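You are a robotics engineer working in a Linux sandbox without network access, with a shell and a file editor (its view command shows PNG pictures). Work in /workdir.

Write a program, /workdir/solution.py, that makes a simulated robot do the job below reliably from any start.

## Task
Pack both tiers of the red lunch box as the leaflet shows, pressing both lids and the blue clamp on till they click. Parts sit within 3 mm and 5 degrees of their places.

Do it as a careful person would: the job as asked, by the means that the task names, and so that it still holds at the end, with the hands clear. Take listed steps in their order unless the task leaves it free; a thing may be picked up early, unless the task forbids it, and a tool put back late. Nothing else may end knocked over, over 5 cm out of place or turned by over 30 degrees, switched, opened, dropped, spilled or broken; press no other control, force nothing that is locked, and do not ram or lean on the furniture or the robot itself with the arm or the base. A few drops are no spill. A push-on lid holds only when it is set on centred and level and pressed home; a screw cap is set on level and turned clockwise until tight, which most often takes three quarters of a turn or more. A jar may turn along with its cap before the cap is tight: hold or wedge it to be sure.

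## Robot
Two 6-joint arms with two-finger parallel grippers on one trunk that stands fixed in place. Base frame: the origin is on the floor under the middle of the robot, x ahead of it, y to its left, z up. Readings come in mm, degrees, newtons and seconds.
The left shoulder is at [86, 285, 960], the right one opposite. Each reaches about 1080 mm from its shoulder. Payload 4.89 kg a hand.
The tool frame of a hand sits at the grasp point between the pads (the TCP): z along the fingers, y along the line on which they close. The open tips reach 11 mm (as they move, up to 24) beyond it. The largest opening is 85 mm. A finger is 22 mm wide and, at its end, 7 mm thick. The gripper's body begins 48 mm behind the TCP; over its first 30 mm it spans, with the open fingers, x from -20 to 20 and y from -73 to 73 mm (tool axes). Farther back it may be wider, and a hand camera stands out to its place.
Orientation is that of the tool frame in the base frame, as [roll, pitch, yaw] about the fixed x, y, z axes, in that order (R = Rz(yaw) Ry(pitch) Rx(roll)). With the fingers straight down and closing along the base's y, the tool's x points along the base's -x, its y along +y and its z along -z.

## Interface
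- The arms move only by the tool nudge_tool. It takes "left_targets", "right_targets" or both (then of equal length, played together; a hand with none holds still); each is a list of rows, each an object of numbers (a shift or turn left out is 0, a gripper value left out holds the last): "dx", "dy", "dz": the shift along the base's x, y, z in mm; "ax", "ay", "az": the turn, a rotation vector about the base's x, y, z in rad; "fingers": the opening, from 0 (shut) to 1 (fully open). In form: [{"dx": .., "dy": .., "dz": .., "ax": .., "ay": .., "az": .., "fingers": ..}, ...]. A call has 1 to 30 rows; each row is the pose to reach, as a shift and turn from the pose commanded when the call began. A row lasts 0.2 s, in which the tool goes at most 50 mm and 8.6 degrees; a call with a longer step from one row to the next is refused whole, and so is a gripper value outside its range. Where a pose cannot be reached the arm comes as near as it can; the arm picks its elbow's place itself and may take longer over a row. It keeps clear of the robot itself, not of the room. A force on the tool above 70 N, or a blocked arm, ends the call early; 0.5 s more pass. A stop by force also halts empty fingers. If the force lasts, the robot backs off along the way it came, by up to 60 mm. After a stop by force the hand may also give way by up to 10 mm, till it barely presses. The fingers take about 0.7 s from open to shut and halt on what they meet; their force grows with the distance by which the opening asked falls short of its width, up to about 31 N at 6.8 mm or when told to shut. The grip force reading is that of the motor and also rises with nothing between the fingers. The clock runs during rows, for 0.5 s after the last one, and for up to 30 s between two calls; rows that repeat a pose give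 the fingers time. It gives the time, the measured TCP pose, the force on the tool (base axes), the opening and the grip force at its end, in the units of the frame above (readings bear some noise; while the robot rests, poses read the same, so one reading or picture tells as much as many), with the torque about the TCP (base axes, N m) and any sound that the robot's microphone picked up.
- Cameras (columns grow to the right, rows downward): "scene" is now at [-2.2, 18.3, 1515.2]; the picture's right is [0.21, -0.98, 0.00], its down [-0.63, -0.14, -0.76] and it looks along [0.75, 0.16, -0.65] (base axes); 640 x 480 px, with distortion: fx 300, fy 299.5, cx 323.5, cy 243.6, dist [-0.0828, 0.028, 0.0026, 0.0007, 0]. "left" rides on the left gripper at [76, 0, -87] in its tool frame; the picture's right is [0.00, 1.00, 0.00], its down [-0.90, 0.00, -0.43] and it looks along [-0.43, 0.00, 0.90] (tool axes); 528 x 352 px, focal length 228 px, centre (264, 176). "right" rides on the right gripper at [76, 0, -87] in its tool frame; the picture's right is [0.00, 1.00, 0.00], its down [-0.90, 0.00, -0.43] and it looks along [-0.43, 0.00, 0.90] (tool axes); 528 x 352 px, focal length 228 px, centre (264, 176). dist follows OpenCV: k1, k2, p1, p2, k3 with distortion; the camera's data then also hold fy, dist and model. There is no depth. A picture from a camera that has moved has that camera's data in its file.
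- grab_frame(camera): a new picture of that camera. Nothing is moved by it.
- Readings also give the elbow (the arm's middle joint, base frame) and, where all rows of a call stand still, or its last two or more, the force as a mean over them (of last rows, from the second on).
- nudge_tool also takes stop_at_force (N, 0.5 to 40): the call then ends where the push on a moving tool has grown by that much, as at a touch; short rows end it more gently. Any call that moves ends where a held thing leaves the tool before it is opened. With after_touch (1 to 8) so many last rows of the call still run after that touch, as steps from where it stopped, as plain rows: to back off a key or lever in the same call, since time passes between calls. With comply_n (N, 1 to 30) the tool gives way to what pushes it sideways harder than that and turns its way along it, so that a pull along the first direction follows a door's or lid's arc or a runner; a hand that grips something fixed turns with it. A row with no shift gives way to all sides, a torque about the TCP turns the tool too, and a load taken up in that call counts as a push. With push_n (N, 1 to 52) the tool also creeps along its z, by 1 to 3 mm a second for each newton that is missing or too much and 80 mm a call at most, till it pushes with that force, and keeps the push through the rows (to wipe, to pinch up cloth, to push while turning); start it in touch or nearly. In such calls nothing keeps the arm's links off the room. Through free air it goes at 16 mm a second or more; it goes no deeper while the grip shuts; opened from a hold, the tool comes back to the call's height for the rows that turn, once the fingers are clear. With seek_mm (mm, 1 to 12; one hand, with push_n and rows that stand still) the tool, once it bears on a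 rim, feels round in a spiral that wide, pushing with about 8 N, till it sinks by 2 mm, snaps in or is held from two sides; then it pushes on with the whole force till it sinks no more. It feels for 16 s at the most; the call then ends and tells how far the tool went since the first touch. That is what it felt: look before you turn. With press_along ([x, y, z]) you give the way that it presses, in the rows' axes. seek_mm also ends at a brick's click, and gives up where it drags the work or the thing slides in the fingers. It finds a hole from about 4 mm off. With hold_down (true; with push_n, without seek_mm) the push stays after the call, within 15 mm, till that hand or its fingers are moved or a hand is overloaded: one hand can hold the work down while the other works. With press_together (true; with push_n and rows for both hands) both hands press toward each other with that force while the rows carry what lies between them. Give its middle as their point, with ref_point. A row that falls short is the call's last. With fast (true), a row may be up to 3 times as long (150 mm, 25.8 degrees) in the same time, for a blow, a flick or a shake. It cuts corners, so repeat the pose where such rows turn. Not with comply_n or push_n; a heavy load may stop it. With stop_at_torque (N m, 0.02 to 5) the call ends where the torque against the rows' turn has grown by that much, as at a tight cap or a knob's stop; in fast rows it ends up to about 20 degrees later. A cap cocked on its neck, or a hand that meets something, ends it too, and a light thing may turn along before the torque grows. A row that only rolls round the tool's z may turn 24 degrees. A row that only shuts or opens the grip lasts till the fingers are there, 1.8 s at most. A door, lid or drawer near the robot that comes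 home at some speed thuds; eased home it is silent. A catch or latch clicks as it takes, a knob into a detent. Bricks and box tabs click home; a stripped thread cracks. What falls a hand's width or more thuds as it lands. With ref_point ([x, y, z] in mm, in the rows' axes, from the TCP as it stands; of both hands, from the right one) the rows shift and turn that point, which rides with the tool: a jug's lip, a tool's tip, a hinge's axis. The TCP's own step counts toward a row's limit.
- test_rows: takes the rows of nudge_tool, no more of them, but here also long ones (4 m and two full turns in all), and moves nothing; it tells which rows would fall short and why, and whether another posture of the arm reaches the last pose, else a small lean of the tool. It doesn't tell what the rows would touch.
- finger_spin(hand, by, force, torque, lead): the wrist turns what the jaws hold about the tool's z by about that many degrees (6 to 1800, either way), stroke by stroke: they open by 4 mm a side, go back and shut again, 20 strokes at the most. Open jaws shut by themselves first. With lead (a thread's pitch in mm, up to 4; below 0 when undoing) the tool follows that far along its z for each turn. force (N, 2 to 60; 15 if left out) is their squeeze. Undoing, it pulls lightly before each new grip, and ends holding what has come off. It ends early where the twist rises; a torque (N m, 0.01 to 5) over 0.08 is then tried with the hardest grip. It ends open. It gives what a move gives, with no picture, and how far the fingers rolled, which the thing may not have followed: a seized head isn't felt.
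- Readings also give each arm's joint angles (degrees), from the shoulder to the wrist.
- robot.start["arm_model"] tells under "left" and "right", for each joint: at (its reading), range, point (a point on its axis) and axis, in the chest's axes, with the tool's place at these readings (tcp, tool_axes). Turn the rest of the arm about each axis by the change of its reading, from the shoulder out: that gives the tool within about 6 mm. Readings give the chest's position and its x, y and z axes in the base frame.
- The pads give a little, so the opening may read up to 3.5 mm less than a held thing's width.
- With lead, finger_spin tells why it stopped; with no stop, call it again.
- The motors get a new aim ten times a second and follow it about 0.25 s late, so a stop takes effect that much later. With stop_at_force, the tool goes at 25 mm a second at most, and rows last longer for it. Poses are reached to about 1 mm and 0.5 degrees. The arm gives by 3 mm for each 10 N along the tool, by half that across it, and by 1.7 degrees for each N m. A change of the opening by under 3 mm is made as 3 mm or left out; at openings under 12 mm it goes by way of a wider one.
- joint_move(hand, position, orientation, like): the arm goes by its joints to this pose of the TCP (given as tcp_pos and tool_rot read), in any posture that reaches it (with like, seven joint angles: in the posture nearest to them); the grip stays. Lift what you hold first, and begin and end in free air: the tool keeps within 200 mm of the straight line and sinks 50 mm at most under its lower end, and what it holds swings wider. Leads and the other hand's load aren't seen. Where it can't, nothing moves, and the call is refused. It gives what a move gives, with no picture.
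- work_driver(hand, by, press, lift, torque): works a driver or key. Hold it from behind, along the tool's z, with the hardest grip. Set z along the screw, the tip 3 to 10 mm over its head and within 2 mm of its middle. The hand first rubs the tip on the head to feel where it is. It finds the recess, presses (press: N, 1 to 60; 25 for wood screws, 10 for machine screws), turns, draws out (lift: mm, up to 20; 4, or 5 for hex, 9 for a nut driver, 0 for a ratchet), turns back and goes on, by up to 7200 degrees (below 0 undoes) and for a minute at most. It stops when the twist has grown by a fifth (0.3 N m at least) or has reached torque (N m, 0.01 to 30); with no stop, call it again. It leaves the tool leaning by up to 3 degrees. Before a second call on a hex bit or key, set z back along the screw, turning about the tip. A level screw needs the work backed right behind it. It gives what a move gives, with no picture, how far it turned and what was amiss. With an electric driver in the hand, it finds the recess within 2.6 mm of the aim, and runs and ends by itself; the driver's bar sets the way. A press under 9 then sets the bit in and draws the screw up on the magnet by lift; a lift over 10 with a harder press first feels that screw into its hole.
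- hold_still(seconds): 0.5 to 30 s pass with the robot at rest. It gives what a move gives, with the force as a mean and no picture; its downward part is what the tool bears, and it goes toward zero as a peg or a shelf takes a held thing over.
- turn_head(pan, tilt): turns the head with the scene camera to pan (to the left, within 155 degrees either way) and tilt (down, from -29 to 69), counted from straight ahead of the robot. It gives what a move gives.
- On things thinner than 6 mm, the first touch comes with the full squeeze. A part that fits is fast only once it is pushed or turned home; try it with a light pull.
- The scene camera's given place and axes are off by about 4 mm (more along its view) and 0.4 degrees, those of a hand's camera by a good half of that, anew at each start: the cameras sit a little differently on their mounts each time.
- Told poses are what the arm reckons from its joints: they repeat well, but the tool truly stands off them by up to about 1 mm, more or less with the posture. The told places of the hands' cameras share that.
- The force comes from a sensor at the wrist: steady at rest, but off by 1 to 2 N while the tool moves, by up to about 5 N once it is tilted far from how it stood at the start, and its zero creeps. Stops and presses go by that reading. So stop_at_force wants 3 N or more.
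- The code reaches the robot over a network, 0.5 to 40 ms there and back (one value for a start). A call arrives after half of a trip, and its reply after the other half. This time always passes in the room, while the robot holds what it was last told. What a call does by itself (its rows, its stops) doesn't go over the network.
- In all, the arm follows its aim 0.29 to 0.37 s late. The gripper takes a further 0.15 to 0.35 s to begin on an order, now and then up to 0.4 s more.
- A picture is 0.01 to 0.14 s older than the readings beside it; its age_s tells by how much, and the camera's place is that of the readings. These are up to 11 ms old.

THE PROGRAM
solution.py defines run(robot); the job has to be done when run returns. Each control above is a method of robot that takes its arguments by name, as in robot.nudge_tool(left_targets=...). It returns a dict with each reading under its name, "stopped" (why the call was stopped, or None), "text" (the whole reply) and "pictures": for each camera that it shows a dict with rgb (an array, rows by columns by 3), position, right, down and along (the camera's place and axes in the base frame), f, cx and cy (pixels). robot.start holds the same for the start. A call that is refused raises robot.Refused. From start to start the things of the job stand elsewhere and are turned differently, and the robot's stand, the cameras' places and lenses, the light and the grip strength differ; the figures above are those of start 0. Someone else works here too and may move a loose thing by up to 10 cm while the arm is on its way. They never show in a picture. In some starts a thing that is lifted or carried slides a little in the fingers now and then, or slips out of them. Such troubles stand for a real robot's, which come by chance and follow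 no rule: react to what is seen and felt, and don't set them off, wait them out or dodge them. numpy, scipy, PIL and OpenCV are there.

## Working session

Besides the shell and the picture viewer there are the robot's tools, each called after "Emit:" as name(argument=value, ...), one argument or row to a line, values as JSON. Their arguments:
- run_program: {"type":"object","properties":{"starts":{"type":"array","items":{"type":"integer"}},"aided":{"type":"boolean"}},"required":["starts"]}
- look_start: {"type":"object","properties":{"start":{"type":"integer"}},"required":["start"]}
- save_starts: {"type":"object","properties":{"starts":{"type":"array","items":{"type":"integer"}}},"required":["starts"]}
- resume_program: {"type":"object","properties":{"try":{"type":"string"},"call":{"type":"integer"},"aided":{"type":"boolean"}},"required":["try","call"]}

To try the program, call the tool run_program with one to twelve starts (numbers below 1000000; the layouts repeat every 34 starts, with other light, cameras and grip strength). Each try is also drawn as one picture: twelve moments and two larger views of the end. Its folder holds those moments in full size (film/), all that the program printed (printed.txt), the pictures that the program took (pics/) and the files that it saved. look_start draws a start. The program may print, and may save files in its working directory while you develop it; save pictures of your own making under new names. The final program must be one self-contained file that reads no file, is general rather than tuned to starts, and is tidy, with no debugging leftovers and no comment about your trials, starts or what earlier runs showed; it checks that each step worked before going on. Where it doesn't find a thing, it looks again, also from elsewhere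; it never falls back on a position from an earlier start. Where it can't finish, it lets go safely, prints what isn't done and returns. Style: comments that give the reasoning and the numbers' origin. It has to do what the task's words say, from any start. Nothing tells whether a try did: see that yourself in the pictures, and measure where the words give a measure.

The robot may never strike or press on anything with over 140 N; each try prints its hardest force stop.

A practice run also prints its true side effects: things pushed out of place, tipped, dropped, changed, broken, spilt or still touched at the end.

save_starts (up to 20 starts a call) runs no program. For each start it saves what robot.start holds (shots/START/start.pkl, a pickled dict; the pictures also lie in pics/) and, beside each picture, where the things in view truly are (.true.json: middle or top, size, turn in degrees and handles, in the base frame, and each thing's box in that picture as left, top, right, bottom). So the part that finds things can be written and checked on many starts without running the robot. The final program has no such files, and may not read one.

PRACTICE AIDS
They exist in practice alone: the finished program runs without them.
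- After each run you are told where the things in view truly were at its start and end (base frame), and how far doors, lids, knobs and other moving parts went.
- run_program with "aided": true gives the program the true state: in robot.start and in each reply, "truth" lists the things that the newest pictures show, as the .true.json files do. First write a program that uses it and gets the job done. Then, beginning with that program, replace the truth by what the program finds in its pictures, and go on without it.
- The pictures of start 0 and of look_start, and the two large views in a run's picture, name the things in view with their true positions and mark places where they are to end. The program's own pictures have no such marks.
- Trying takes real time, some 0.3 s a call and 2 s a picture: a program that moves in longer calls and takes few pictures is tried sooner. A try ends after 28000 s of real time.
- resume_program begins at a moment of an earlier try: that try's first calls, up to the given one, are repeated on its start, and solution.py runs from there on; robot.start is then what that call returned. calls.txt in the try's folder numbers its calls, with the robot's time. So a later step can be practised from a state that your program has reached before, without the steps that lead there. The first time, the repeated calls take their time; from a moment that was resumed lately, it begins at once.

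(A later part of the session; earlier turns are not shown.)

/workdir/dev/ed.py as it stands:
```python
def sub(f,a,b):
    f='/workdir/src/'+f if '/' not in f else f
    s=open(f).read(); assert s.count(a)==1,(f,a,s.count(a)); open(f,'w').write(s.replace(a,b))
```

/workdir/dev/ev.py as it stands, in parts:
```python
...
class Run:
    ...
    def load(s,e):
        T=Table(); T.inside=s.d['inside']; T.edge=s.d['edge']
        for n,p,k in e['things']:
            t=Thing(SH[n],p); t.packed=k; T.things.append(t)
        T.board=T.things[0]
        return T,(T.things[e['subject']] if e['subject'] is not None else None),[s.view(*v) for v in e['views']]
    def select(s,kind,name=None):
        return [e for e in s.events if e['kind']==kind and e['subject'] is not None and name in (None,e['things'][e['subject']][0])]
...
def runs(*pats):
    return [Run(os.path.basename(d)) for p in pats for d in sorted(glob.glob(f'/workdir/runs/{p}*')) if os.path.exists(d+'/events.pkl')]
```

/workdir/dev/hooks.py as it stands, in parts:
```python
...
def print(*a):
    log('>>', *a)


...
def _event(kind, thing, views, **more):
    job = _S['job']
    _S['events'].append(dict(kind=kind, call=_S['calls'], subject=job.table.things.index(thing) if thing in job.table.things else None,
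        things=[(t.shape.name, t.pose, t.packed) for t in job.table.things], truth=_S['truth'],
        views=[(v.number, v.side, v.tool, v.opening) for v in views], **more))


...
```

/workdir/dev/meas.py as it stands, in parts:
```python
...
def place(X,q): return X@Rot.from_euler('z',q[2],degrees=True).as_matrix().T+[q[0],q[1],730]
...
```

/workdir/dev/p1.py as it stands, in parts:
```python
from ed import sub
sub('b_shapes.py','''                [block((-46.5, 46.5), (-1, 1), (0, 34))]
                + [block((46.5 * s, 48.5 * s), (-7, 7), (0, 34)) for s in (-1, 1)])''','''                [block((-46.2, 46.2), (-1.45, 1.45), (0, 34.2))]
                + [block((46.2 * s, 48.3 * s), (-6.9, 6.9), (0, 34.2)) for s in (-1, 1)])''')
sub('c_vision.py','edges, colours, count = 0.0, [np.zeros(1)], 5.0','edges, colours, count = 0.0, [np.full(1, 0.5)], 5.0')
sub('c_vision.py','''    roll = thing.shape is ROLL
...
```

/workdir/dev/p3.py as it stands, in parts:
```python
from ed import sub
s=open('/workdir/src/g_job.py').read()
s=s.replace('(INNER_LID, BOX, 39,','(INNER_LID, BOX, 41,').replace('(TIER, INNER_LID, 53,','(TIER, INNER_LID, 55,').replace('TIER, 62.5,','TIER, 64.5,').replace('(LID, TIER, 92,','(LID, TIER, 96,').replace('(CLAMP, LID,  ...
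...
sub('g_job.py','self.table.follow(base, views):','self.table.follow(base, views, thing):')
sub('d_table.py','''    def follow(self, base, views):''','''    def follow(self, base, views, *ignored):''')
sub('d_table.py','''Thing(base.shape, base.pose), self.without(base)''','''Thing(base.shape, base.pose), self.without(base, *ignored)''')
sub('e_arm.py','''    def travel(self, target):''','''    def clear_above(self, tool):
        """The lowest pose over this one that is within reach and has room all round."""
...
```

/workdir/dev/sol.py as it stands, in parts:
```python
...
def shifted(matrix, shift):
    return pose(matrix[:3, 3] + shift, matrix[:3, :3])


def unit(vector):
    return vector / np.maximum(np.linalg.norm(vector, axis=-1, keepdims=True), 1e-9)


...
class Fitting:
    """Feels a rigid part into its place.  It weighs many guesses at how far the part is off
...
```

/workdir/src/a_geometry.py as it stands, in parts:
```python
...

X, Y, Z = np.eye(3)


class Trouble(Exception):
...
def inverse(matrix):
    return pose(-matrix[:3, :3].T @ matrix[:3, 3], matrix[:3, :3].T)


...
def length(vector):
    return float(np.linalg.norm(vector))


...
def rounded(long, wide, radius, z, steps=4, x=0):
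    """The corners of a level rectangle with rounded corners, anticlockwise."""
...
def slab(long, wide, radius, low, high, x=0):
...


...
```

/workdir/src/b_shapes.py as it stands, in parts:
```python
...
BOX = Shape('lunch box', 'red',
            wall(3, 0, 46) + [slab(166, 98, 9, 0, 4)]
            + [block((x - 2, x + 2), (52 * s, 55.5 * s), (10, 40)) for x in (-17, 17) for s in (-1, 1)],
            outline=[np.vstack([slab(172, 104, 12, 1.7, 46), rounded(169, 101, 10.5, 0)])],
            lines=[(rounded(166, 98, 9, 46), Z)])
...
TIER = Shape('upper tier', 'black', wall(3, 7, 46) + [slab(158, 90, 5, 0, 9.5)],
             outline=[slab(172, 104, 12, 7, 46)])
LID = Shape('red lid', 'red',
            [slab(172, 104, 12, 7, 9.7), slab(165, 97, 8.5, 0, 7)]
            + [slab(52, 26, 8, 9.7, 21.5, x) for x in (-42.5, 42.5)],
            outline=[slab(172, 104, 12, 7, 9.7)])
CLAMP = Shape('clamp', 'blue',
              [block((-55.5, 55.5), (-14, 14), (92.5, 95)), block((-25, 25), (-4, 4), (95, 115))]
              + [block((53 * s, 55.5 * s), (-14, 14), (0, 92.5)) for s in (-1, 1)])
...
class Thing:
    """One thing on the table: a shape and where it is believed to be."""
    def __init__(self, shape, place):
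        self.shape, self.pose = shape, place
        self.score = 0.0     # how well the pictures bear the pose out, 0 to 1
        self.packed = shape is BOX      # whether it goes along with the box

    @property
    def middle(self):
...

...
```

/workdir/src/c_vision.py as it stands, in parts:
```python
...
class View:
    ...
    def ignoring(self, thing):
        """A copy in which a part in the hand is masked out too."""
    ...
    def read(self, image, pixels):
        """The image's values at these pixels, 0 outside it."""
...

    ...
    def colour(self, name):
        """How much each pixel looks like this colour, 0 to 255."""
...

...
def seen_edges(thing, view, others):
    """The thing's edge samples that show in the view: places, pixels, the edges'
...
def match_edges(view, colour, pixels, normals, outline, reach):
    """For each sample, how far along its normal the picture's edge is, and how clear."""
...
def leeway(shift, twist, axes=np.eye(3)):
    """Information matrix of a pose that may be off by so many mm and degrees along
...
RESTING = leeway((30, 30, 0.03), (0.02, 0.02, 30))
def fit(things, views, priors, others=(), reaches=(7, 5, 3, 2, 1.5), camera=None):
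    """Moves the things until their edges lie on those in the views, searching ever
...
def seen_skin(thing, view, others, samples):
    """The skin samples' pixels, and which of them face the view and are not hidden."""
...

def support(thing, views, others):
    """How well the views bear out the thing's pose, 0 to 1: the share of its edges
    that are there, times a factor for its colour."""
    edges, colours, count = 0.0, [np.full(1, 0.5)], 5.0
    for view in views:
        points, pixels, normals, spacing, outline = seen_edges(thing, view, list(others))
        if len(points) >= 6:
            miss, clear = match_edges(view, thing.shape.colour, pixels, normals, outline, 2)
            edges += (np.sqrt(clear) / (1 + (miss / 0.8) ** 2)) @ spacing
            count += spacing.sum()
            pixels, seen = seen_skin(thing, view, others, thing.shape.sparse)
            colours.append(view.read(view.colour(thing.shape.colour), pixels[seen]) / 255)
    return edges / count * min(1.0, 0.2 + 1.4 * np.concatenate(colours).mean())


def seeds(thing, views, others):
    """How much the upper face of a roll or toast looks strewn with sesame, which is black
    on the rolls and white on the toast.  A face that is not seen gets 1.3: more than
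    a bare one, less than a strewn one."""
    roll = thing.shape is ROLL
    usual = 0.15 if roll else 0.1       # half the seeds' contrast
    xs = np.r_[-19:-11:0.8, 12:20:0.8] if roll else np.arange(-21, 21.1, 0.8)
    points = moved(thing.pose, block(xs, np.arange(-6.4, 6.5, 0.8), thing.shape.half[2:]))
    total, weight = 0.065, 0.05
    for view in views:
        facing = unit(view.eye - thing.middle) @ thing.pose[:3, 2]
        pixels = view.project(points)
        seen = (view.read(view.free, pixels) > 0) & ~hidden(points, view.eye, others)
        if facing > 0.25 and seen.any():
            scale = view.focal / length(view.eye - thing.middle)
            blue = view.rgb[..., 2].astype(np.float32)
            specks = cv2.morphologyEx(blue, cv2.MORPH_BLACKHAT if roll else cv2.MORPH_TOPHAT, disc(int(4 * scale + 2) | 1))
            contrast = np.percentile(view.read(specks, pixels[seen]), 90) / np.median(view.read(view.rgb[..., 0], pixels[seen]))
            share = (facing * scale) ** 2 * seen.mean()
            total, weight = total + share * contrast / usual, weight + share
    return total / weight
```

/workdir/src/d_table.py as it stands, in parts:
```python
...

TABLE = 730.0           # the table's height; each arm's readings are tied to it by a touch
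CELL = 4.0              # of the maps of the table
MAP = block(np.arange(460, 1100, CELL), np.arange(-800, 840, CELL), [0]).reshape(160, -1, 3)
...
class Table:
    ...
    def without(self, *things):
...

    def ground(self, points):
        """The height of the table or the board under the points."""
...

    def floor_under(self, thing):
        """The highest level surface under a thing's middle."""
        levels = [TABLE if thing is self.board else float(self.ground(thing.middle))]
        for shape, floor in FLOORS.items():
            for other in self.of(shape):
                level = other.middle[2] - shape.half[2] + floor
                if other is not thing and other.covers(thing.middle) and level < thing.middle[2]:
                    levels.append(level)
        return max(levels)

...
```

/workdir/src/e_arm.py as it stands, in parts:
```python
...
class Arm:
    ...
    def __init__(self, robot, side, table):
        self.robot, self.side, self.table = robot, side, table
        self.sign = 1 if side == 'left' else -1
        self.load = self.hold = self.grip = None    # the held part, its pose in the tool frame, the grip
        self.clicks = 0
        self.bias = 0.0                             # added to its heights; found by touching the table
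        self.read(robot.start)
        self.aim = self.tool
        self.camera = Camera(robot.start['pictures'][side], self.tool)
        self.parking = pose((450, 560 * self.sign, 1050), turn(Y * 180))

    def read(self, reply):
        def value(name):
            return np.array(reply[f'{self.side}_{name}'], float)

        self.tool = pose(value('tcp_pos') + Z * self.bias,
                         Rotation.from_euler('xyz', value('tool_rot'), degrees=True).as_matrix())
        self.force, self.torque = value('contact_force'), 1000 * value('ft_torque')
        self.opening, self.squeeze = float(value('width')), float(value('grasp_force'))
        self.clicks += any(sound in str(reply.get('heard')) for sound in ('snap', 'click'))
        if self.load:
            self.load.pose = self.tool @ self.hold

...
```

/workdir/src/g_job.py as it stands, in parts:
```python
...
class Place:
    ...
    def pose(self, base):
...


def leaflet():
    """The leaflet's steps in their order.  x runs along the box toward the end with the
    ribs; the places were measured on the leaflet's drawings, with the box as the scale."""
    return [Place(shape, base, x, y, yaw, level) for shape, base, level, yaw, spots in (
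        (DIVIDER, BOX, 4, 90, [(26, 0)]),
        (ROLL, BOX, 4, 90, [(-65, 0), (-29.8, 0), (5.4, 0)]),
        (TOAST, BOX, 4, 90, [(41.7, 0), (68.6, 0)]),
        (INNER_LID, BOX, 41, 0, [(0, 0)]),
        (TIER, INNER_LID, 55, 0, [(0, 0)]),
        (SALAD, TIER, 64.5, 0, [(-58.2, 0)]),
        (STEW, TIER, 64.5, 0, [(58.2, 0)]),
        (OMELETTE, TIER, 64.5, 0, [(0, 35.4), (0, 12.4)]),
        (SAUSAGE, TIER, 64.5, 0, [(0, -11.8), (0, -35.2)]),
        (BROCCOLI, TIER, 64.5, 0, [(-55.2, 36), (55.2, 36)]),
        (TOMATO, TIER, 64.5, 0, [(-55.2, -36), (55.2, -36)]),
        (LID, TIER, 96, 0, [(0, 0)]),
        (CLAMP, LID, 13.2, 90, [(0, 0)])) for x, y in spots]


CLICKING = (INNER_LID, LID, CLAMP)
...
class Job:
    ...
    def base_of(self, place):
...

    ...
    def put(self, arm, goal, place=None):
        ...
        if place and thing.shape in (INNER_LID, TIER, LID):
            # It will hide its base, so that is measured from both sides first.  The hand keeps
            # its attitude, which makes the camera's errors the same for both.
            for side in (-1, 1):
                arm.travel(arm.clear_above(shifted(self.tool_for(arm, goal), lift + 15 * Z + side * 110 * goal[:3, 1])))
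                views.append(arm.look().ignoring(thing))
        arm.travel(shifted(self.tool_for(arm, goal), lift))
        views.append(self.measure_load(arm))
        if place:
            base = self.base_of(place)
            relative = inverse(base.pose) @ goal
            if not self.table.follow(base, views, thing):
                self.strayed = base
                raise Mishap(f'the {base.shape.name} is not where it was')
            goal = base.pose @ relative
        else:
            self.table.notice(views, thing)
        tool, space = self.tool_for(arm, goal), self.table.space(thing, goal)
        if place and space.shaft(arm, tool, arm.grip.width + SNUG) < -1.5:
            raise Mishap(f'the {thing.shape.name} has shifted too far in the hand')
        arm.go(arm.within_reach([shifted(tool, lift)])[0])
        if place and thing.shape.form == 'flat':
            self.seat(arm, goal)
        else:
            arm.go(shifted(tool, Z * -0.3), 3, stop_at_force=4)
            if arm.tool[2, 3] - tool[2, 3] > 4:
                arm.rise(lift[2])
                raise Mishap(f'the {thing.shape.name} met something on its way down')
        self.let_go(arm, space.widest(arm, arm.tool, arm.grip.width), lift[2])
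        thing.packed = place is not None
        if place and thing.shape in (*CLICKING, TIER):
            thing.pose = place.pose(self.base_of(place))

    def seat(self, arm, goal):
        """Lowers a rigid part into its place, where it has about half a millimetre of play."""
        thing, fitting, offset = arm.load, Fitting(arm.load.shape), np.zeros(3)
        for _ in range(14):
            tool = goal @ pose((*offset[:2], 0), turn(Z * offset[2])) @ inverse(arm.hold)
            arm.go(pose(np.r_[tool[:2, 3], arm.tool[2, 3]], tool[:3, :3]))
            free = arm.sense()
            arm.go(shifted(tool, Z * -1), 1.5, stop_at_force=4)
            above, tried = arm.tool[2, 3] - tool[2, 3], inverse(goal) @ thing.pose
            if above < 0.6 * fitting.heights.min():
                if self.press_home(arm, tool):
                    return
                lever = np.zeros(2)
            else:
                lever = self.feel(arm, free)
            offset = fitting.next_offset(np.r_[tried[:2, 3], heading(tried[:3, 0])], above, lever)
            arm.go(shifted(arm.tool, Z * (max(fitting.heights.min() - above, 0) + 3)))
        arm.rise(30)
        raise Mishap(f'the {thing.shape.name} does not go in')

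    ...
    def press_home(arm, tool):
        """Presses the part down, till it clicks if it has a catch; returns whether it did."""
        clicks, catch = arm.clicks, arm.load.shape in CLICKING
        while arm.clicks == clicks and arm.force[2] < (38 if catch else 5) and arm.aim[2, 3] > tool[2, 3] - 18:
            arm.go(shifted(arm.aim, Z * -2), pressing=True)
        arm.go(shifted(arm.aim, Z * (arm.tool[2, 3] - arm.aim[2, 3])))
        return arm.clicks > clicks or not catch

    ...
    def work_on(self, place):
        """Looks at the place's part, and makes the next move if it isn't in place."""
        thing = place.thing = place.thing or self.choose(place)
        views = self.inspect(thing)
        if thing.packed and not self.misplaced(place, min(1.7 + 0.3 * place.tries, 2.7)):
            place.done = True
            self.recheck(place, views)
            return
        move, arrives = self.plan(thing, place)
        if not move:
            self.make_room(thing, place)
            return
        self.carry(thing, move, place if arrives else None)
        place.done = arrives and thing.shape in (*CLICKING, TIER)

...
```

View /workdir/start0/pics/000_scene.png

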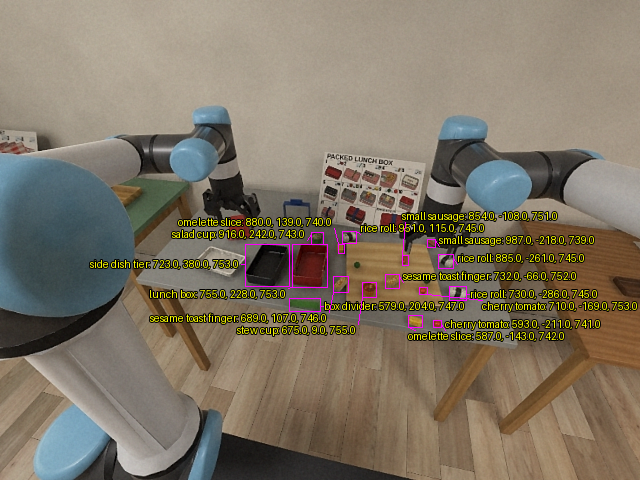

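```bash
cd /workdir/dev; cat > fx.py <<'EOF'
from ed import sub
sub('g_job.py',"(CLAMP, LID, 13.2, 90,","(CLAMP, LID, 15, 90,")
sub('b_shapes.py',"""             outline=[slab(172, 104, 12, 7, 46)])""","""             outline=[slab(172, 104, 12, 7, 45.5)], lines=[(rounded(166, 98, 9, 45.5), Z)])""")
sub('b_shapes.py',"""        self.packed = shape is BOX      # whether it goes along with the box
""","""        self.packed = shape is BOX      # whether it goes along with the box
        self.level = TABLE              # the height of its bottom, if it is packed
""")
sub('d_table.py',"""TABLE = 730.0           # the table's height; each arm's readings are tied to it by a touch
""","")
sub('a_geometry.py',"""X, Y, Z = np.eye(3)
""","""X, Y, Z = np.eye(3)
TABLE = 730.0       # the table's height; each arm's readings are tied to it by a touch
""")
sub('d_table.py',"""        levels = [TABLE if thing is self.board else float(self.ground(thing.middle))]
""","""        if thing.packed and thing.shape is not BOX:
            return thing.level
        levels = [TABLE if thing is self.board else float(self.ground(thing.middle))]
""")
sub('c_vision.py',"""def support(thing, views, others):
    \"\"\"How well the views bear out the thing's pose, 0 to 1: the share of its edges
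    that are there, times a factor for its colour.\"\"\"
""","""def support(thing, views, others, shaded=False):
    \"\"\"How well the views bear out the thing's pose, 0 to 1: the share of its edges that
    are there, times a factor for its colour, unless the hand's shadow may spoil that.\"\"\"
""")
sub('c_vision.py',"""    return edges / count * min(1.0, 0.2 + 1.4 * np.concatenate(colours).mean())""",
"""    return edges / count * (1.0 if shaded else min(1.0, 0.2 + 1.4 * np.concatenate(colours).mean()))""")
sub('g_job.py',"""        thing.packed = place is not None
        if place and thing.shape in (*CLICKING, TIER):
            thing.pose = place.pose(self.base_of(place))
""","""        if place:
            thing.packed, thing.level = True, place.level
            if thing.shape in CLICKING:
                thing.pose = place.pose(self.base_of(place))
""")
sub('g_job.py',"arrives and thing.shape in (*CLICKING, TIER)","arrives and thing.shape in CLICKING")
sub('g_job.py',"""        thing, fitting, offset = arm.load, Fitting(arm.load.shape), np.zeros(3)
""","""        thing, fitting, offset = arm.load, Fitting(arm.load.shape), np.zeros(3)
        arm.clicked = False
""")
sub('g_job.py',"""        clicks, catch = arm.clicks, arm.load.shape in CLICKING
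        while arm.clicks == clicks and arm.force[2]""","""        catch = arm.load.shape in CLICKING
        while not arm.clicked and arm.force[2]""")
sub('g_job.py',"return arm.clicks > clicks or not catch","return arm.clicked or not catch")
sub('e_arm.py',"        self.clicks = 0\n","        self.clicked = False\n")
sub('e_arm.py',"self.clicks += any(","self.clicked |= any(")
EOF
python fx.py
sed -i "s/things=\[(t.shape.name, t.pose, t.packed) for t in job.table.things\]/things=[(t.shape.name, t.pose, t.packed) for t in job.table.things], levels=[t.level for t in job.table.things]/" hooks.py
python - <<'EOF'
from ed import sub
sub('/workdir/dev/ev.py',"        T.board=T.things[0]\n","        T.board=T.things[0]\n        for t,l in zip(T.things,e.get('levels',[])): t.level=l\n")
EOF
cat > e13.py <<'EOF'
from ev import *
for r in runs('020','021'):
    for e in r.select('follow'):
        T,t,vs=r.load(e)
        held=[o for o in T.things if o.shape.form=='flat' and length(o.middle-vs[-1].tool[:3,3])<110 and not o.packed and o.middle[2]>770]
        others=T.without(t,*held)
        vs=[v.ignoring(Thing(held[0].shape,v.tool@inverse(vs[-1].tool)@held[0].pose)) if held else v for v in vs]
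        out=[]
        for sh in ((0,0),(30,0),(60,0),(0,30),(0,60),(12,0),(0,12)):
            u=Thing(t.shape,t.pose@pose((*sh,0))); fit([u],vs,[RESTING],others,(9,6,4,3,2,1.5))
            out.append(f'{support(u,vs,others):.2f}/{support(u,vs,others,True):.2f}({length(u.middle-t.middle):.0f})')
        print(r.name,t.shape.name[:9].ljust(9),len(vs),' '.join(out))
EOF
python e13.py
```

```text
021_start39 lunch box 1 0.77/0.77(1) 0.47/0.47(26) 0.34/0.34(59) 0.41/0.41(30) 0.37/0.37(58) 0.45/0.45(11) 0.54/0.54(9)
021_start39 lunch box 2 0.76/0.76(0) 0.45/0.45(27) 0.39/0.39(59) 0.40/0.40(31) 0.31/0.32(60) 0.54/0.54(10) 0.40/0.40(11)
021_start39 lunch box 3 0.89/0.89(0) 0.66/0.66(35) 0.59/0.59(56) 0.46/0.46(33) 0.18/0.26(59) 0.49/0.49(15) 0.42/0.42(11)
021_start39 white lid 3 0.31/0.73(2) 0.16/0.42(25) 0.16/0.40(56) 0.06/0.19(30) 0.07/0.30(57) 0.26/0.63(5) 0.15/0.52(7)
021_start39 upper tie 3 0.71/0.71(1) 0.50/0.50(28) 0.25/0.31(56) 0.07/0.18(32) 0.11/0.19(60) 0.56/0.56(14) 0.43/0.43(11)
021_start39 red lid   1 0.69/0.69(1) 0.39/0.39(28) 0.25/0.27(67) 0.38/0.38(38) 0.32/0.40(68) 0.46/0.46(16) 0.42/0.42(13)
021_start40 lunch box 1 0.69/0.69(1) 0.47/0.47(27) 0.31/0.31(54) 0.30/0.30(25) 0.25/0.25(60) 0.55/0.55(12) 0.41/0.41(13)
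021_start40 lunch box 2 0.61/0.61(1) 0.35/0.35(33) 0.28/0.28(56) 0.30/0.30(27) 0.17/0.18(61) 0.40/0.40(11) 0.37/0.37(8)
021_start40 lunch box 3 0.66/0.66(0) 0.49/0.49(28) 0.45/0.45(58) 0.31/0.31(30) 0.22/0.25(63) 0.52/0.52(7) 0.36/0.36(13)
021_start40 white lid 3 0.31/0.63(0) 0.27/0.42(24) 0.20/0.31(57) 0.10/0.13(31) 0.09/0.15(57) 0.27/0.58(7) 0.19/0.36(7)
021_start40 upper tie 3 0.66/0.66(0) 0.32/0.33(31) 0.18/0.21(57) 0.30/0.30(29) 0.16/0.24(67) 0.46/0.46(10) 0.45/0.45(11)
021_start40 upper tie 3 0.62/0.62(2) 0.41/0.41(29) 0.35/0.35(58) 0.30/0.30(29) 0.18/0.19(58) 0.48/0.48(8) 0.51/0.51(5)
021_start40 red lid   1 0.63/0.63(3) 0.33/0.33(23) 0.22/0.23(60) 0.30/0.30(35) 0.24/0.31(69) 0.63/0.63(3) 0.62/0.62(2)
```

```bash
cd /workdir/dev; cat > fx.py <<'EOF'
from ed import sub
s=open('/workdir/src/c_vision.py').read()
a=s.index("def support("); b=s.index("def seeds(")
s=s[:a]+'''def edge_support(thing, view, others):
    """For the thing's edge samples in the view: how well each is borne out (0 to 1),
    its length in pixels, and the level direction across it."""
    _, pixels, normals, spacing, outline = seen_edges(thing, view, list(others))
    if len(pixels) < 6:
        return np.empty((0, 4))
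    miss, clear = match_edges(view, thing.shape.colour, pixels, normals, outline, 2)
    return np.c_[np.sqrt(clear) / (1 + (miss / 0.8) ** 2), spacing, unit(normals @ view.axes[:2, :2])]


def support(thing, views, others):
    """How well the views bear out the thing's pose, 0 to 1: the share of its edges
    that are there, times a factor for its colour."""
    edges, colours = np.vstack([edge_support(thing, view, others) for view in views]), [np.full(1, 0.5)]
    for view in views:
        pixels, seen = seen_skin(thing, view, others, thing.shape.sparse)
        colours.append(view.read(view.colour(thing.shape.colour), pixels[seen]) / 255)
    share = edges[:, 0] @ edges[:, 1] / (edges[:, 1].sum() + 5)
    return share * min(1.0, 0.2 + 1.4 * np.concatenate(colours).mean())


def weakest_support(thing, views, others):
    """The share of its edges that are there, in the direction in which that is least: a box that
    is shifted along its length still fits on two sides.  The hand's shadow does not spoil this."""
    edges = np.vstack([edge_support(thing, view, others) for view in views])
    ways = thing.pose[:2, :2] if thing.tilt < 45 else np.eye(2)
    weights = edges[:, 1:2] * (edges[:, 2:] @ ways) ** 4
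    return float(((edges[:, 0] @ weights + 10) / (weights.sum(0) + 20)).min())


'''+s[b:]
open('/workdir/src/c_vision.py','w').write(s)
EOF
python fx.py; sed -i 's/support(u,vs,others,True)/weakest_support(u,vs,others)/' e13.py; python e13.py
cat > e14.py <<'EOF'
from ev import *
for r in runs('019','020','021'):
    for e in r.select('load'):
        T,t,vs=r.load(e); others=T.without(t); tool=vs[0].tool
        out=[]
        for sh in ((0,0,0),(0,0,-5),(0,0,-10),(0,0,-40)):
            u=Thing(t.shape,shifted(t.pose,sh)); fit([u],vs,[leeway((3,.7,1),(.3,6,1),tool[:3,:3])],others,(10,6,4,3,2,1.5))
            ed=edge_support(u,vs[0],others)
            out.append(f'{support(u,vs,others):.2f}/{ed[:,0]@ed[:,1]/ed[:,1].sum():.2f}/{weakest_support(u,vs,others):.2f}({u.middle[2]-t.middle[2]:.1f},{u.tilt:.1f})')
        print(r.name,t.shape.name[:9].ljust(9),' '.join(out))
EOF
python e14.py
```

```text
021_start39 lunch box 1 0.77/0.74(1) 0.47/0.34(26) 0.34/0.21(59) 0.41/0.31(30) 0.37/0.35(58) 0.45/0.26(11) 0.54/0.44(9)
021_start39 lunch box 2 0.76/0.70(0) 0.45/0.23(27) 0.39/0.24(59) 0.40/0.34(31) 0.31/0.31(60) 0.54/0.30(10) 0.40/0.22(11)
021_start39 lunch box 3 0.89/0.83(0) 0.66/0.54(35) 0.59/0.41(56) 0.46/0.44(33) 0.18/0.24(59) 0.49/0.23(15) 0.42/0.30(11)
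021_start39 white lid 3 0.31/0.61(2) 0.16/0.25(25) 0.16/0.20(56) 0.06/0.13(30) 0.07/0.33(57) 0.26/0.53(5) 0.15/0.53(7)
021_start39 upper tie 3 0.71/0.59(1) 0.50/0.39(28) 0.25/0.15(56) 0.07/0.20(32) 0.11/0.26(60) 0.56/0.35(14) 0.43/0.43(11)
021_start39 red lid   1 0.69/0.61(1) 0.39/0.30(28) 0.25/0.32(67) 0.38/0.45(38) 0.32/0.36(68) 0.46/0.33(16) 0.42/0.40(13)
021_start40 lunch box 1 0.69/0.63(1) 0.47/0.28(27) 0.31/0.16(54) 0.30/0.20(25) 0.25/0.25(60) 0.55/0.36(12) 0.41/0.33(13)
021_start40 lunch box 2 0.61/0.60(1) 0.35/0.24(33) 0.28/0.17(56) 0.30/0.23(27) 0.17/0.17(61) 0.40/0.26(11) 0.37/0.28(8)
021_start40 lunch box 3 0.66/0.55(0) 0.49/0.27(28) 0.45/0.28(58) 0.31/0.27(30) 0.22/0.26(63) 0.52/0.31(7) 0.36/0.28(13)
021_start40 white lid 3 0.31/0.56(0) 0.27/0.17(24) 0.20/0.16(57) 0.10/0.11(31) 0.09/0.17(57) 0.27/0.51(7) 0.19/0.33(7)
021_start40 upper tie 3 0.66/0.65(0) 0.32/0.25(31) 0.18/0.13(57) 0.30/0.19(29) 0.16/0.26(67) 0.46/0.42(10) 0.45/0.29(11)
021_start40 upper tie 3 0.62/0.56(2) 0.41/0.25(29) 0.35/0.25(58) 0.30/0.25(29) 0.18/0.18(58) 0.48/0.36(8) 0.51/0.48(5)
021_start40 red lid   1 0.63/0.53(3) 0.33/0.25(23) 0.22/0.28(60) 0.30/0.36(35) 0.24/0.31(69) 0.63/0.53(3) 0.62/0.52(2)
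019_start34 divider   0.69/0.80/0.69(0.5,1.1) 0.58/0.68/0.59(-4.6,1.8) 0.56/0.60/0.49(-9.7,2.6) 0.49/0.52/0.44(-39.9,0.6)
019_start34 white lid 0.52/0.71/0.61(0.0,0.8) 0.49/0.70/0.62(-0.5,0.2) 0.34/0.48/0.44(-12.4,2.3) 0.26/0.31/0.27(-40.2,4.5)
019_start34 upper tie 0.73/0.74/0.63(0.0,0.6) 0.86/0.88/0.80(-2.9,0.5) 0.74/0.76/0.67(-5.9,0.4) 0.59/0.61/0.47(-42.6,1.5)
019_start34 red lid   0.68/0.71/0.61(-0.4,0.2) 0.60/0.63/0.53(-3.2,2.9) 0.41/0.43/0.44(-9.1,7.7) 0.11/0.12/0.22(-40.0,0.4)
019_start34 red lid   0.73/0.76/0.64(0.2,0.8) 0.58/0.60/0.56(-3.4,2.5) 0.41/0.43/0.39(-9.3,7.1) 0.14/0.15/0.22(-40.0,1.3)
019_start34 red lid   0.69/0.72/0.59(0.2,0.3) 0.53/0.55/0.50(-3.2,2.7) 0.38/0.40/0.41(-9.4,7.6) 0.17/0.19/0.26(-40.0,1.3)
019_start34 red lid   0.74/0.77/0.66(0.8,0.2) 0.58/0.61/0.51(-3.7,3.9) 0.46/0.48/0.40(-9.3,8.2) 0.54/0.59/0.44(-40.0,1.2)
019_start34 red lid   0.65/0.68/0.62(-0.7,1.6) 0.62/0.65/0.54(-3.4,4.5) 0.40/0.42/0.43(-8.9,9.2) 0.60/0.66/0.47(-40.0,2.4)
019_start34 red lid   0.67/0.70/0.60(0.7,0.5) 0.52/0.54/0.52(-3.5,3.4) 0.46/0.48/0.40(-9.3,7.7) 0.71/0.82/0.48(-40.1,5.2)
019_start34 red lid   0.71/0.74/0.62(0.4,0.1) 0.54/0.57/0.55(-3.6,3.4) 0.43/0.45/0.40(-9.3,7.7) 0.71/0.83/0.49(-40.2,8.5)
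019_start34 red lid   0.68/0.71/0.59(0.7,0.6) 0.54/0.57/0.53(-3.5,3.1) 0.42/0.44/0.40(-9.2,7.4) 0.35/0.40/0.45(-40.0,2.7)
019_start34 red lid   0.70/0.73/0.62(0.7,0.4) 0.51/0.54/0.52(-3.5,3.2) 0.39/0.40/0.40(-9.3,7.6) 0.14/0.15/0.24(-40.0,1.0)
019_start34 red lid   0.69/0.73/0.61(0.8,0.6) 0.50/0.52/0.51(-3.6,3.2) 0.39/0.41/0.39(-9.4,7.7) 0.12/0.13/0.22(-40.0,0.4)
019_start34 red lid   0.72/0.76/0.65(0.5,0.5) 0.57/0.59/0.56(-3.6,3.2) 0.48/0.50/0.40(-9.3,7.5) 0.63/0.68/0.48(-40.0,1.1)
019_start34 red lid   0.68/0.71/0.60(0.8,0.1) 0.49/0.51/0.51(-3.5,3.8) 0.44/0.45/0.39(-9.4,8.2) 0.69/0.80/0.49(-40.2,5.7)
019_start36 divider   0.71/0.83/0.72(0.5,0.4) 0.62/0.73/0.58(-4.6,1.2) 0.70/0.74/0.59(-9.7,2.0) 0.39/0.42/0.38(-39.9,0.7)
019_start36 white lid 0.52/0.73/0.69(0.1,1.0) 0.49/0.71/0.66(-0.4,1.4) 0.33/0.52/0.51(-12.6,0.2) 0.24/0.38/0.23(-40.0,13.4)
019_start36 upper tie 0.57/0.59/0.49(-0.4,2.6) 0.42/0.42/0.45(-2.1,0.6) 0.44/0.45/0.42(-10.3,2.0) 0.56/0.58/0.56(-41.2,2.6)
019_start36 red lid   0.52/0.54/0.46(0.8,1.4) 0.48/0.50/0.43(-3.7,2.7) 0.48/0.50/0.43(-9.6,7.6) 0.60/0.64/0.39(-39.9,11.0)
019_start36 red lid   0.66/0.69/0.58(-0.2,0.3) 0.60/0.62/0.58(-3.2,2.5) 0.46/0.48/0.44(-8.9,7.1) 0.14/0.15/0.24(-40.1,2.7)
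019_start36 red lid   0.70/0.73/0.63(0.2,0.1) 0.59/0.61/0.58(-4.1,3.7) 0.51/0.53/0.45(-8.7,7.7) 0.53/0.62/0.48(-40.0,5.1)
019_start36 red lid   0.68/0.71/0.62(0.3,0.3) 0.56/0.58/0.54(-3.7,3.3) 0.43/0.45/0.43(-9.0,7.7) 0.12/0.13/0.24(-40.1,2.9)
019_start36 red lid   0.68/0.71/0.60(0.3,0.1) 0.54/0.57/0.54(-3.6,3.4) 0.58/0.61/0.44(-8.9,7.8) 0.53/0.62/0.45(-40.1,2.9)
019_start36 red lid   0.69/0.72/0.62(0.3,0.2) 0.55/0.57/0.55(-3.7,3.3) 0.53/0.55/0.46(-9.0,7.7) 0.71/0.84/0.49(-40.2,10.1)
019_start36 red lid   0.69/0.72/0.62(0.0,0.1) 0.55/0.58/0.53(-3.3,3.0) 0.41/0.43/0.42(-9.0,7.7) 0.14/0.16/0.30(-40.1,3.9)
019_start36 red lid   0.66/0.68/0.57(0.2,0.5) 0.51/0.53/0.51(-3.5,2.8) 0.41/0.42/0.41(-9.0,7.3) 0.17/0.19/0.28(-40.0,1.8)
019_start36 red lid   0.69/0.72/0.61(0.1,0.2) 0.54/0.56/0.53(-3.6,3.5) 0.44/0.46/0.43(-9.0,7.9) 0.13/0.14/0.24(-40.0,2.2)
019_start36 red lid   0.69/0.72/0.60(-0.1,0.2) 0.59/0.61/0.57(-3.3,2.9) 0.41/0.43/0.40(-9.2,7.3) 0.15/0.17/0.29(-40.1,3.9)
019_start36 red lid   0.68/0.71/0.61(0.1,0.2) 0.53/0.56/0.53(-3.4,3.4) 0.40/0.41/0.42(-9.0,7.8) 0.00/nan/0.50(-40.0,6.5)
019_start36 red lid   0.65/0.68/0.60(0.2,0.3) 0.54/0.56/0.54(-3.3,3.1) 0.41/0.43/0.44(-9.1,7.6) 0.68/0.78/0.51(-40.1,3.2)
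019_start36 red lid   0.65/0.67/0.58(0.2,0.4) 0.52/0.54/0.52(-3.7,3.9) 0.41/0.43/0.43(-9.2,8.0) 0.18/0.20/0.29(-40.1,2.2)
019_start37 lunch box 0.81/0.83/0.76(0.1,0.5) 0.68/0.69/0.57(-2.9,2.6) 0.50/0.51/0.40(-10.4,4.2) 0.50/0.51/0.49(-41.7,1.1)
019_start37 divider   0.60/0.70/0.61(0.5,1.9) 0.58/0.62/0.48(-4.7,2.6) 0.57/0.61/0.45(-9.8,3.3) 0.39/0.41/0.36(-39.9,1.3)
019_start37 white lid 0.66/0.68/0.57(0.5,0.5) 0.63/0.66/0.58(0.1,1.0) 0.36/0.45/0.41(-12.1,1.2) 0.35/0.37/0.35(-38.3,0.3)
019_start37 white lid 0.66/0.71/0.56(-0.2,0.7) 0.64/0.70/0.57(-0.7,0.2) 0.60/0.66/0.59(-7.7,0.4) 0.34/0.38/0.36(-37.1,0.5)
019_start37 upper tie 0.72/0.74/0.62(1.5,1.6) 0.55/0.56/0.48(-4.7,1.1) 0.47/0.48/0.45(-10.5,1.1) 0.54/0.55/0.52(-39.6,0.3)
019_start37 red lid   0.66/0.69/0.63(0.3,1.0) 0.61/0.63/0.56(-3.3,2.2) 0.41/0.43/0.35(-9.4,6.7) 0.09/0.11/0.25(-40.1,4.3)
019_start37 red lid   0.66/0.69/0.62(0.6,0.4) 0.51/0.53/0.52(-3.3,3.5) 0.34/0.35/0.33(-9.4,8.0) 0.63/0.69/0.48(-40.1,3.0)
019_start37 red lid   0.61/0.64/0.56(0.4,0.3) 0.47/0.49/0.50(-3.5,3.2) 0.38/0.40/0.33(-9.5,7.2) 0.27/0.30/0.36(-40.1,2.0)
019_start37 red lid   0.64/0.66/0.59(0.3,0.5) 0.52/0.54/0.53(-3.4,2.8) 0.43/0.45/0.35(-9.5,7.4) 0.08/0.09/0.19(-40.0,1.1)
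019_start37 red lid   0.65/0.68/0.62(0.2,0.6) 0.57/0.59/0.54(-3.5,2.9) 0.45/0.47/0.34(-9.2,7.5) 0.58/0.63/0.47(-40.0,1.3)
019_start37 red lid   0.79/0.83/0.68(0.3,0.6) 0.65/0.68/0.53(-3.3,2.8) 0.52/0.54/0.32(-9.4,7.3) 0.59/0.65/0.47(-40.0,2.1)
019_start37 red lid   0.67/0.70/0.63(-0.0,0.6) 0.59/0.62/0.57(-3.1,2.4) 0.40/0.42/0.30(-9.5,7.2) 0.44/0.48/0.47(-40.0,1.4)
019_start37 red lid   0.68/0.71/0.63(0.2,0.6) 0.59/0.62/0.57(-3.2,2.5) 0.44/0.45/0.34(-9.5,7.3) 0.00/nan/0.50(-39.8,4.1)
019_start37 red lid   0.66/0.69/0.64(-0.4,0.2) 0.65/0.68/0.60(-3.8,3.3) 0.45/0.47/0.37(-8.9,7.8) 0.69/0.80/0.48(-40.1,4.9)
019_start37 red lid   0.66/0.69/0.60(0.4,0.6) 0.53/0.56/0.53(-3.5,2.8) 0.45/0.47/0.37(-9.3,7.2) 0.69/0.80/0.49(-40.2,5.6)
019_start37 red lid   0.62/0.64/0.55(0.3,0.6) 0.50/0.52/0.48(-3.5,2.9) 0.33/0.34/0.37(-9.1,7.3) 0.05/0.05/0.17(-40.0,1.1)
019_start37 red lid   0.77/0.80/0.71(0.2,0.5) 0.65/0.68/0.57(-3.6,3.3) 0.50/0.52/0.37(-9.0,7.8) 0.45/0.67/0.49(-40.0,7.5)
019_start38 divider   0.59/0.69/0.55(0.5,1.7) 0.51/0.60/0.45(-4.6,2.4) 0.50/0.59/0.44(-9.8,3.1) 0.40/0.43/0.38(-40.0,1.3)
019_start38 white lid 0.56/0.68/0.61(-5.4,0.7) 0.59/0.71/0.62(-6.0,0.3) 0.58/0.71/0.62(-6.5,0.6) 0.27/0.43/0.43(-39.7,0.3)
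019_start38 white lid 0.47/0.74/0.69(0.5,0.4) 0.46/0.72/0.69(0.0,0.5) 0.25/0.43/0.44(-12.3,1.0) 0.17/0.34/0.31(-37.3,1.7)
019_start38 upper tie 0.76/0.78/0.66(1.9,0.8) 0.66/0.68/0.56(-4.9,2.5) 0.54/0.55/0.54(-10.2,2.0) 0.54/0.55/0.52(-38.8,0.7)
019_start38 red lid   0.87/0.92/0.50(-4.6,4.0) 0.89/0.94/0.50(-4.9,4.0) 0.85/0.90/0.54(-5.5,3.9) 0.00/nan/0.50(-40.0,0.4)
019_start38 red lid   0.70/0.74/0.67(0.9,1.4) 0.56/0.58/0.49(-4.0,4.2) 0.41/0.43/0.38(-9.3,7.6) 0.07/0.08/0.19(-40.0,1.5)
019_start38 red lid   0.64/0.66/0.62(-0.1,2.0) 0.60/0.62/0.57(-3.4,4.9) 0.52/0.54/0.43(-9.0,5.5) 0.68/0.79/0.46(-40.1,5.5)
019_start38 red lid   0.74/0.77/0.67(0.4,1.6) 0.65/0.68/0.50(-4.1,4.0) 0.59/0.62/0.37(-9.4,7.7) 0.55/0.59/0.48(-40.0,1.7)
019_start38 red lid   0.67/0.70/0.61(0.8,1.3) 0.53/0.55/0.48(-3.7,3.9) 0.46/0.48/0.36(-9.4,7.5) 0.73/0.85/0.50(-40.1,4.9)
019_start38 red lid   0.81/0.84/0.71(0.5,1.6) 0.60/0.63/0.49(-3.6,3.5) 0.44/0.46/0.36(-9.4,7.2) 0.72/0.83/0.50(-40.0,2.4)
019_start38 red lid   0.73/0.77/0.68(0.8,1.3) 0.53/0.55/0.52(-3.7,4.3) 0.41/0.43/0.38(-9.4,8.3) 0.72/0.83/0.50(-40.1,3.6)
019_start38 red lid   0.75/0.79/0.71(0.2,1.7) 0.61/0.64/0.61(-3.3,4.5) 0.42/0.43/0.40(-9.0,8.7) 0.68/0.78/0.49(-40.0,1.8)
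019_start38 red lid   0.76/0.79/0.71(1.0,1.4) 0.55/0.57/0.56(-3.8,4.3) 0.37/0.39/0.36(-9.3,8.5) 0.71/0.83/0.50(-40.1,5.7)
019_start38 red lid   0.73/0.76/0.68(-0.2,2.3) 0.67/0.70/0.65(-3.5,5.2) 0.51/0.54/0.43(-8.9,9.0) 0.77/0.90/0.51(-40.1,5.9)
019_start38 red lid   0.67/0.70/0.64(0.4,1.8) 0.59/0.61/0.57(-4.0,4.9) 0.48/0.50/0.45(-8.9,8.6) 0.09/0.09/0.20(-40.0,1.6)
019_start38 red lid   0.62/0.64/0.58(-0.0,2.3) 0.58/0.61/0.58(-3.3,5.4) 0.46/0.48/0.49(-8.8,9.4) 0.07/0.07/0.17(-40.0,1.4)
019_start39 divider   0.71/0.84/0.69(0.2,0.4) 0.66/0.78/0.63(-4.9,1.0) 0.67/0.79/0.67(-9.8,1.6) 0.54/0.57/0.53(-39.8,0.2)
019_start39 white lid 0.50/0.82/0.75(0.7,8.1) 0.48/0.79/0.75(0.2,7.6) 0.30/0.50/0.31(-9.2,0.2) 0.20/0.33/0.25(-39.9,0.3)
019_start39 white lid 0.21/0.35/0.24(-0.5,2.4) 0.52/0.86/0.78(-0.5,8.5) 0.47/0.78/0.70(-1.2,7.8) 0.21/0.37/0.32(-39.6,10.7)
019_start39 white lid 0.21/0.33/0.24(-0.6,1.8) 0.53/0.84/0.79(-0.2,9.4) 0.44/0.73/0.62(-1.4,8.3) 0.20/0.32/0.29(-40.0,2.0)
019_start39 white lid 0.58/0.86/0.81(0.9,7.9) 0.56/0.83/0.76(0.5,7.4) 0.34/0.49/0.31(-9.9,0.8) 0.21/0.34/0.26(-39.5,2.0)
019_start39 white lid 0.21/0.33/0.25(-0.5,2.9) 0.48/0.79/0.66(-0.3,8.1) 0.41/0.68/0.63(-1.4,6.9) 0.19/0.31/0.30(-40.0,1.6)
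019_start39 white lid 0.19/0.27/0.25(-0.3,2.6) 0.61/0.85/0.79(0.2,8.2) 0.38/0.54/0.34(-6.2,2.7) 0.20/0.32/0.24(-39.9,0.3)
019_start39 white lid 0.20/0.31/0.27(-0.2,2.4) 0.49/0.79/0.68(0.1,8.4) 0.36/0.64/0.48(-3.0,5.4) 0.17/0.29/0.26(-40.1,0.5)
019_start39 white lid 0.51/0.83/0.73(0.6,7.9) 0.51/0.85/0.77(0.2,7.8) 0.34/0.60/0.40(-3.9,4.1) 0.20/0.33/0.28(-40.0,1.0)
019_start39 white lid 0.20/0.33/0.25(-0.6,2.5) 0.52/0.87/0.79(-0.2,8.4) 0.44/0.75/0.63(-1.3,7.2) 0.24/0.39/0.24(-39.9,0.7)
019_start39 white lid 0.52/0.85/0.77(0.7,7.7) 0.49/0.79/0.71(0.3,7.3) 0.31/0.51/0.32(-9.2,0.3) 0.25/0.41/0.28(-39.8,2.0)
019_start39 white lid 0.50/0.82/0.72(0.9,7.9) 0.47/0.79/0.75(0.4,7.3) 0.31/0.55/0.31(-9.3,0.6) 0.21/0.32/0.28(-39.7,3.6)
019_start39 white lid 0.27/0.34/0.26(-0.2,3.1) 0.66/0.87/0.79(-0.0,7.6) 0.35/0.52/0.32(-7.5,1.2) 0.23/0.38/0.24(-39.9,3.1)
019_start39 white lid 0.21/0.32/0.24(-0.7,2.5) 0.52/0.80/0.68(-0.4,8.4) 0.46/0.74/0.60(-1.7,7.0) 0.18/0.29/0.26(-40.2,1.6)
019_start40 divider   0.56/0.59/0.54(0.4,1.6) 0.50/0.53/0.47(-4.7,2.5) 0.46/0.49/0.42(-9.8,3.3) 0.38/0.40/0.39(-40.0,2.4)
019_start40 white lid 0.30/0.66/0.47(0.2,0.2) 0.29/0.63/0.49(-0.3,0.4) 0.18/0.50/0.46(-13.1,1.7) 0.19/0.39/0.25(-40.2,13.5)
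019_start40 white lid 0.24/0.70/0.58(-0.3,0.3) 0.23/0.69/0.60(-0.8,0.8) 0.23/0.53/0.52(-7.8,0.4) 0.19/0.38/0.24(-40.5,13.0)
019_start40 white lid 0.35/0.64/0.49(-0.2,0.4) 0.33/0.63/0.50(-0.7,0.4) 0.27/0.52/0.48(-7.8,0.3) 0.24/0.38/0.25(-40.5,13.4)
019_start40 white lid 0.44/0.67/0.51(0.4,0.2) 0.43/0.64/0.53(-0.1,0.4) 0.28/0.45/0.40(-12.4,2.2) 0.26/0.39/0.25(-40.2,12.9)
019_start40 white lid 0.42/0.62/0.43(0.2,0.3) 0.40/0.59/0.45(-0.6,0.8) 0.32/0.49/0.45(-13.1,1.3) 0.26/0.40/0.26(-40.4,14.1)
019_start40 white lid 0.50/0.62/0.42(-2.5,0.4) 0.50/0.62/0.44(-2.9,0.1) 0.48/0.59/0.47(-3.7,1.0) 0.27/0.38/0.37(-38.0,1.7)
019_start40 white lid 0.25/0.65/0.49(-0.0,2.3) 0.24/0.63/0.50(-0.5,2.8) 0.15/0.44/0.43(-8.0,2.8) 0.19/0.40/0.26(-40.2,14.7)
019_start40 white lid 0.42/0.63/0.48(-0.2,0.6) 0.39/0.60/0.49(-0.8,0.6) 0.26/0.41/0.34(-11.1,3.5) 0.26/0.40/0.26(-40.1,13.3)
019_start40 upper tie 0.75/0.76/0.71(1.8,1.0) 0.53/0.54/0.49(-4.5,1.3) 0.47/0.48/0.48(-10.1,0.8) 0.55/0.57/0.48(-38.3,0.7)
019_start40 red lid   0.64/0.67/0.59(-0.3,1.6) 0.59/0.62/0.54(-3.8,3.0) 0.46/0.49/0.46(-9.4,7.6) 0.68/0.79/0.49(-40.2,7.5)
019_start40 red lid   0.68/0.71/0.65(0.3,0.4) 0.56/0.58/0.55(-4.2,4.8) 0.48/0.50/0.51(-8.7,9.0) 0.64/0.74/0.47(-40.1,4.9)
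020_start34 divider   0.71/0.84/0.71(0.5,1.2) 0.61/0.72/0.62(-4.6,2.0) 0.58/0.61/0.50(-9.7,2.8) 0.37/0.40/0.39(-39.9,0.8)
020_start36 divider   0.71/0.83/0.70(0.5,0.5) 0.60/0.71/0.58(-4.6,1.3) 0.63/0.67/0.50(-9.7,2.0) 0.43/0.46/0.39(-39.9,0.6)
020_start39 divider   0.74/0.86/0.73(0.5,0.6) 0.63/0.74/0.62(-4.9,1.2) 0.67/0.78/0.68(-9.9,1.7) 0.51/0.55/0.51(-39.8,0.5)
020_start40 divider   0.64/0.68/0.55(0.4,2.2) 0.57/0.60/0.48(-4.7,3.0) 0.47/0.50/0.38(-9.8,3.9) 0.31/0.33/0.32(-39.9,0.3)
021_start39 divider   0.70/0.82/0.70(0.3,0.4) 0.64/0.74/0.63(-4.9,1.1) 0.66/0.77/0.68(-9.9,1.6) 0.52/0.55/0.53(-39.8,0.4)
021_start39 white lid 0.53/0.84/0.73(-0.4,0.7) 0.52/0.83/0.75(-0.7,1.0) 0.25/0.47/0.48(-11.7,1.6) 0.26/0.40/0.27(-38.7,6.0)
021_start39 upper tie 0.83/0.85/0.74(0.5,0.9) 0.77/0.78/0.65(-2.2,0.9) 0.57/0.58/0.51(-10.2,1.8) 0.75/0.77/0.58(-38.6,1.1)
021_start39 red lid   0.61/0.63/0.57(0.1,0.2) 0.57/0.58/0.45(-2.6,1.9) 0.48/0.49/0.40(-7.3,2.1) 0.18/0.19/0.23(-40.1,4.7)
021_start39 clamp     0.72/0.76/0.57(0.0,0.8) 0.52/0.55/0.54(-4.5,0.5) 0.46/0.48/0.45(-9.6,0.4) 0.32/0.33/0.28(-40.0,0.9)
021_start40 divider   0.58/0.61/0.55(0.5,1.2) 0.50/0.53/0.47(-4.7,2.1) 0.47/0.50/0.43(-9.8,2.9) 0.46/0.49/0.41(-40.1,2.7)
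021_start40 white lid 0.25/0.64/0.50(-0.6,0.4) 0.24/0.63/0.52(-1.2,1.1) 0.18/0.52/0.49(-8.1,0.6) 0.19/0.39/0.25(-40.3,13.5)
021_start40 upper tie 0.71/0.72/0.63(2.0,0.5) 0.54/0.55/0.43(-4.8,1.2) 0.48/0.49/0.43(-10.7,2.9) 0.63/0.64/0.54(-38.5,0.1)
021_start40 red lid   0.58/0.60/0.53(-0.3,1.1) 0.62/0.65/0.56(-4.2,3.8) 0.44/0.46/0.44(-9.1,8.3) 0.66/0.76/0.48(-40.1,3.4)
021_start40 red lid   0.67/0.70/0.66(1.4,0.9) 0.59/0.61/0.51(-3.7,3.3) 0.43/0.45/0.38(-8.8,8.1) 0.60/0.67/0.50(-39.9,1.1)
021_start40 clamp     0.64/0.66/0.57(-0.1,1.4) 0.52/0.54/0.54(-4.0,1.6) 0.39/0.40/0.33(-8.9,1.9) 0.26/0.27/0.20(-40.1,5.7)/workdir/dev/e14.py:9: RuntimeWarning: invalid value encountered in scalar divide
  out.append(f'{support(u,vs,others):.2f}/{ed[:,0]@ed[:,1]/ed[:,1].sum():.2f}/{weakest_support(u,vs,others):.2f}({u.middle[2]-t.middle[2]:.1f},{u.tilt:.1f})')
```

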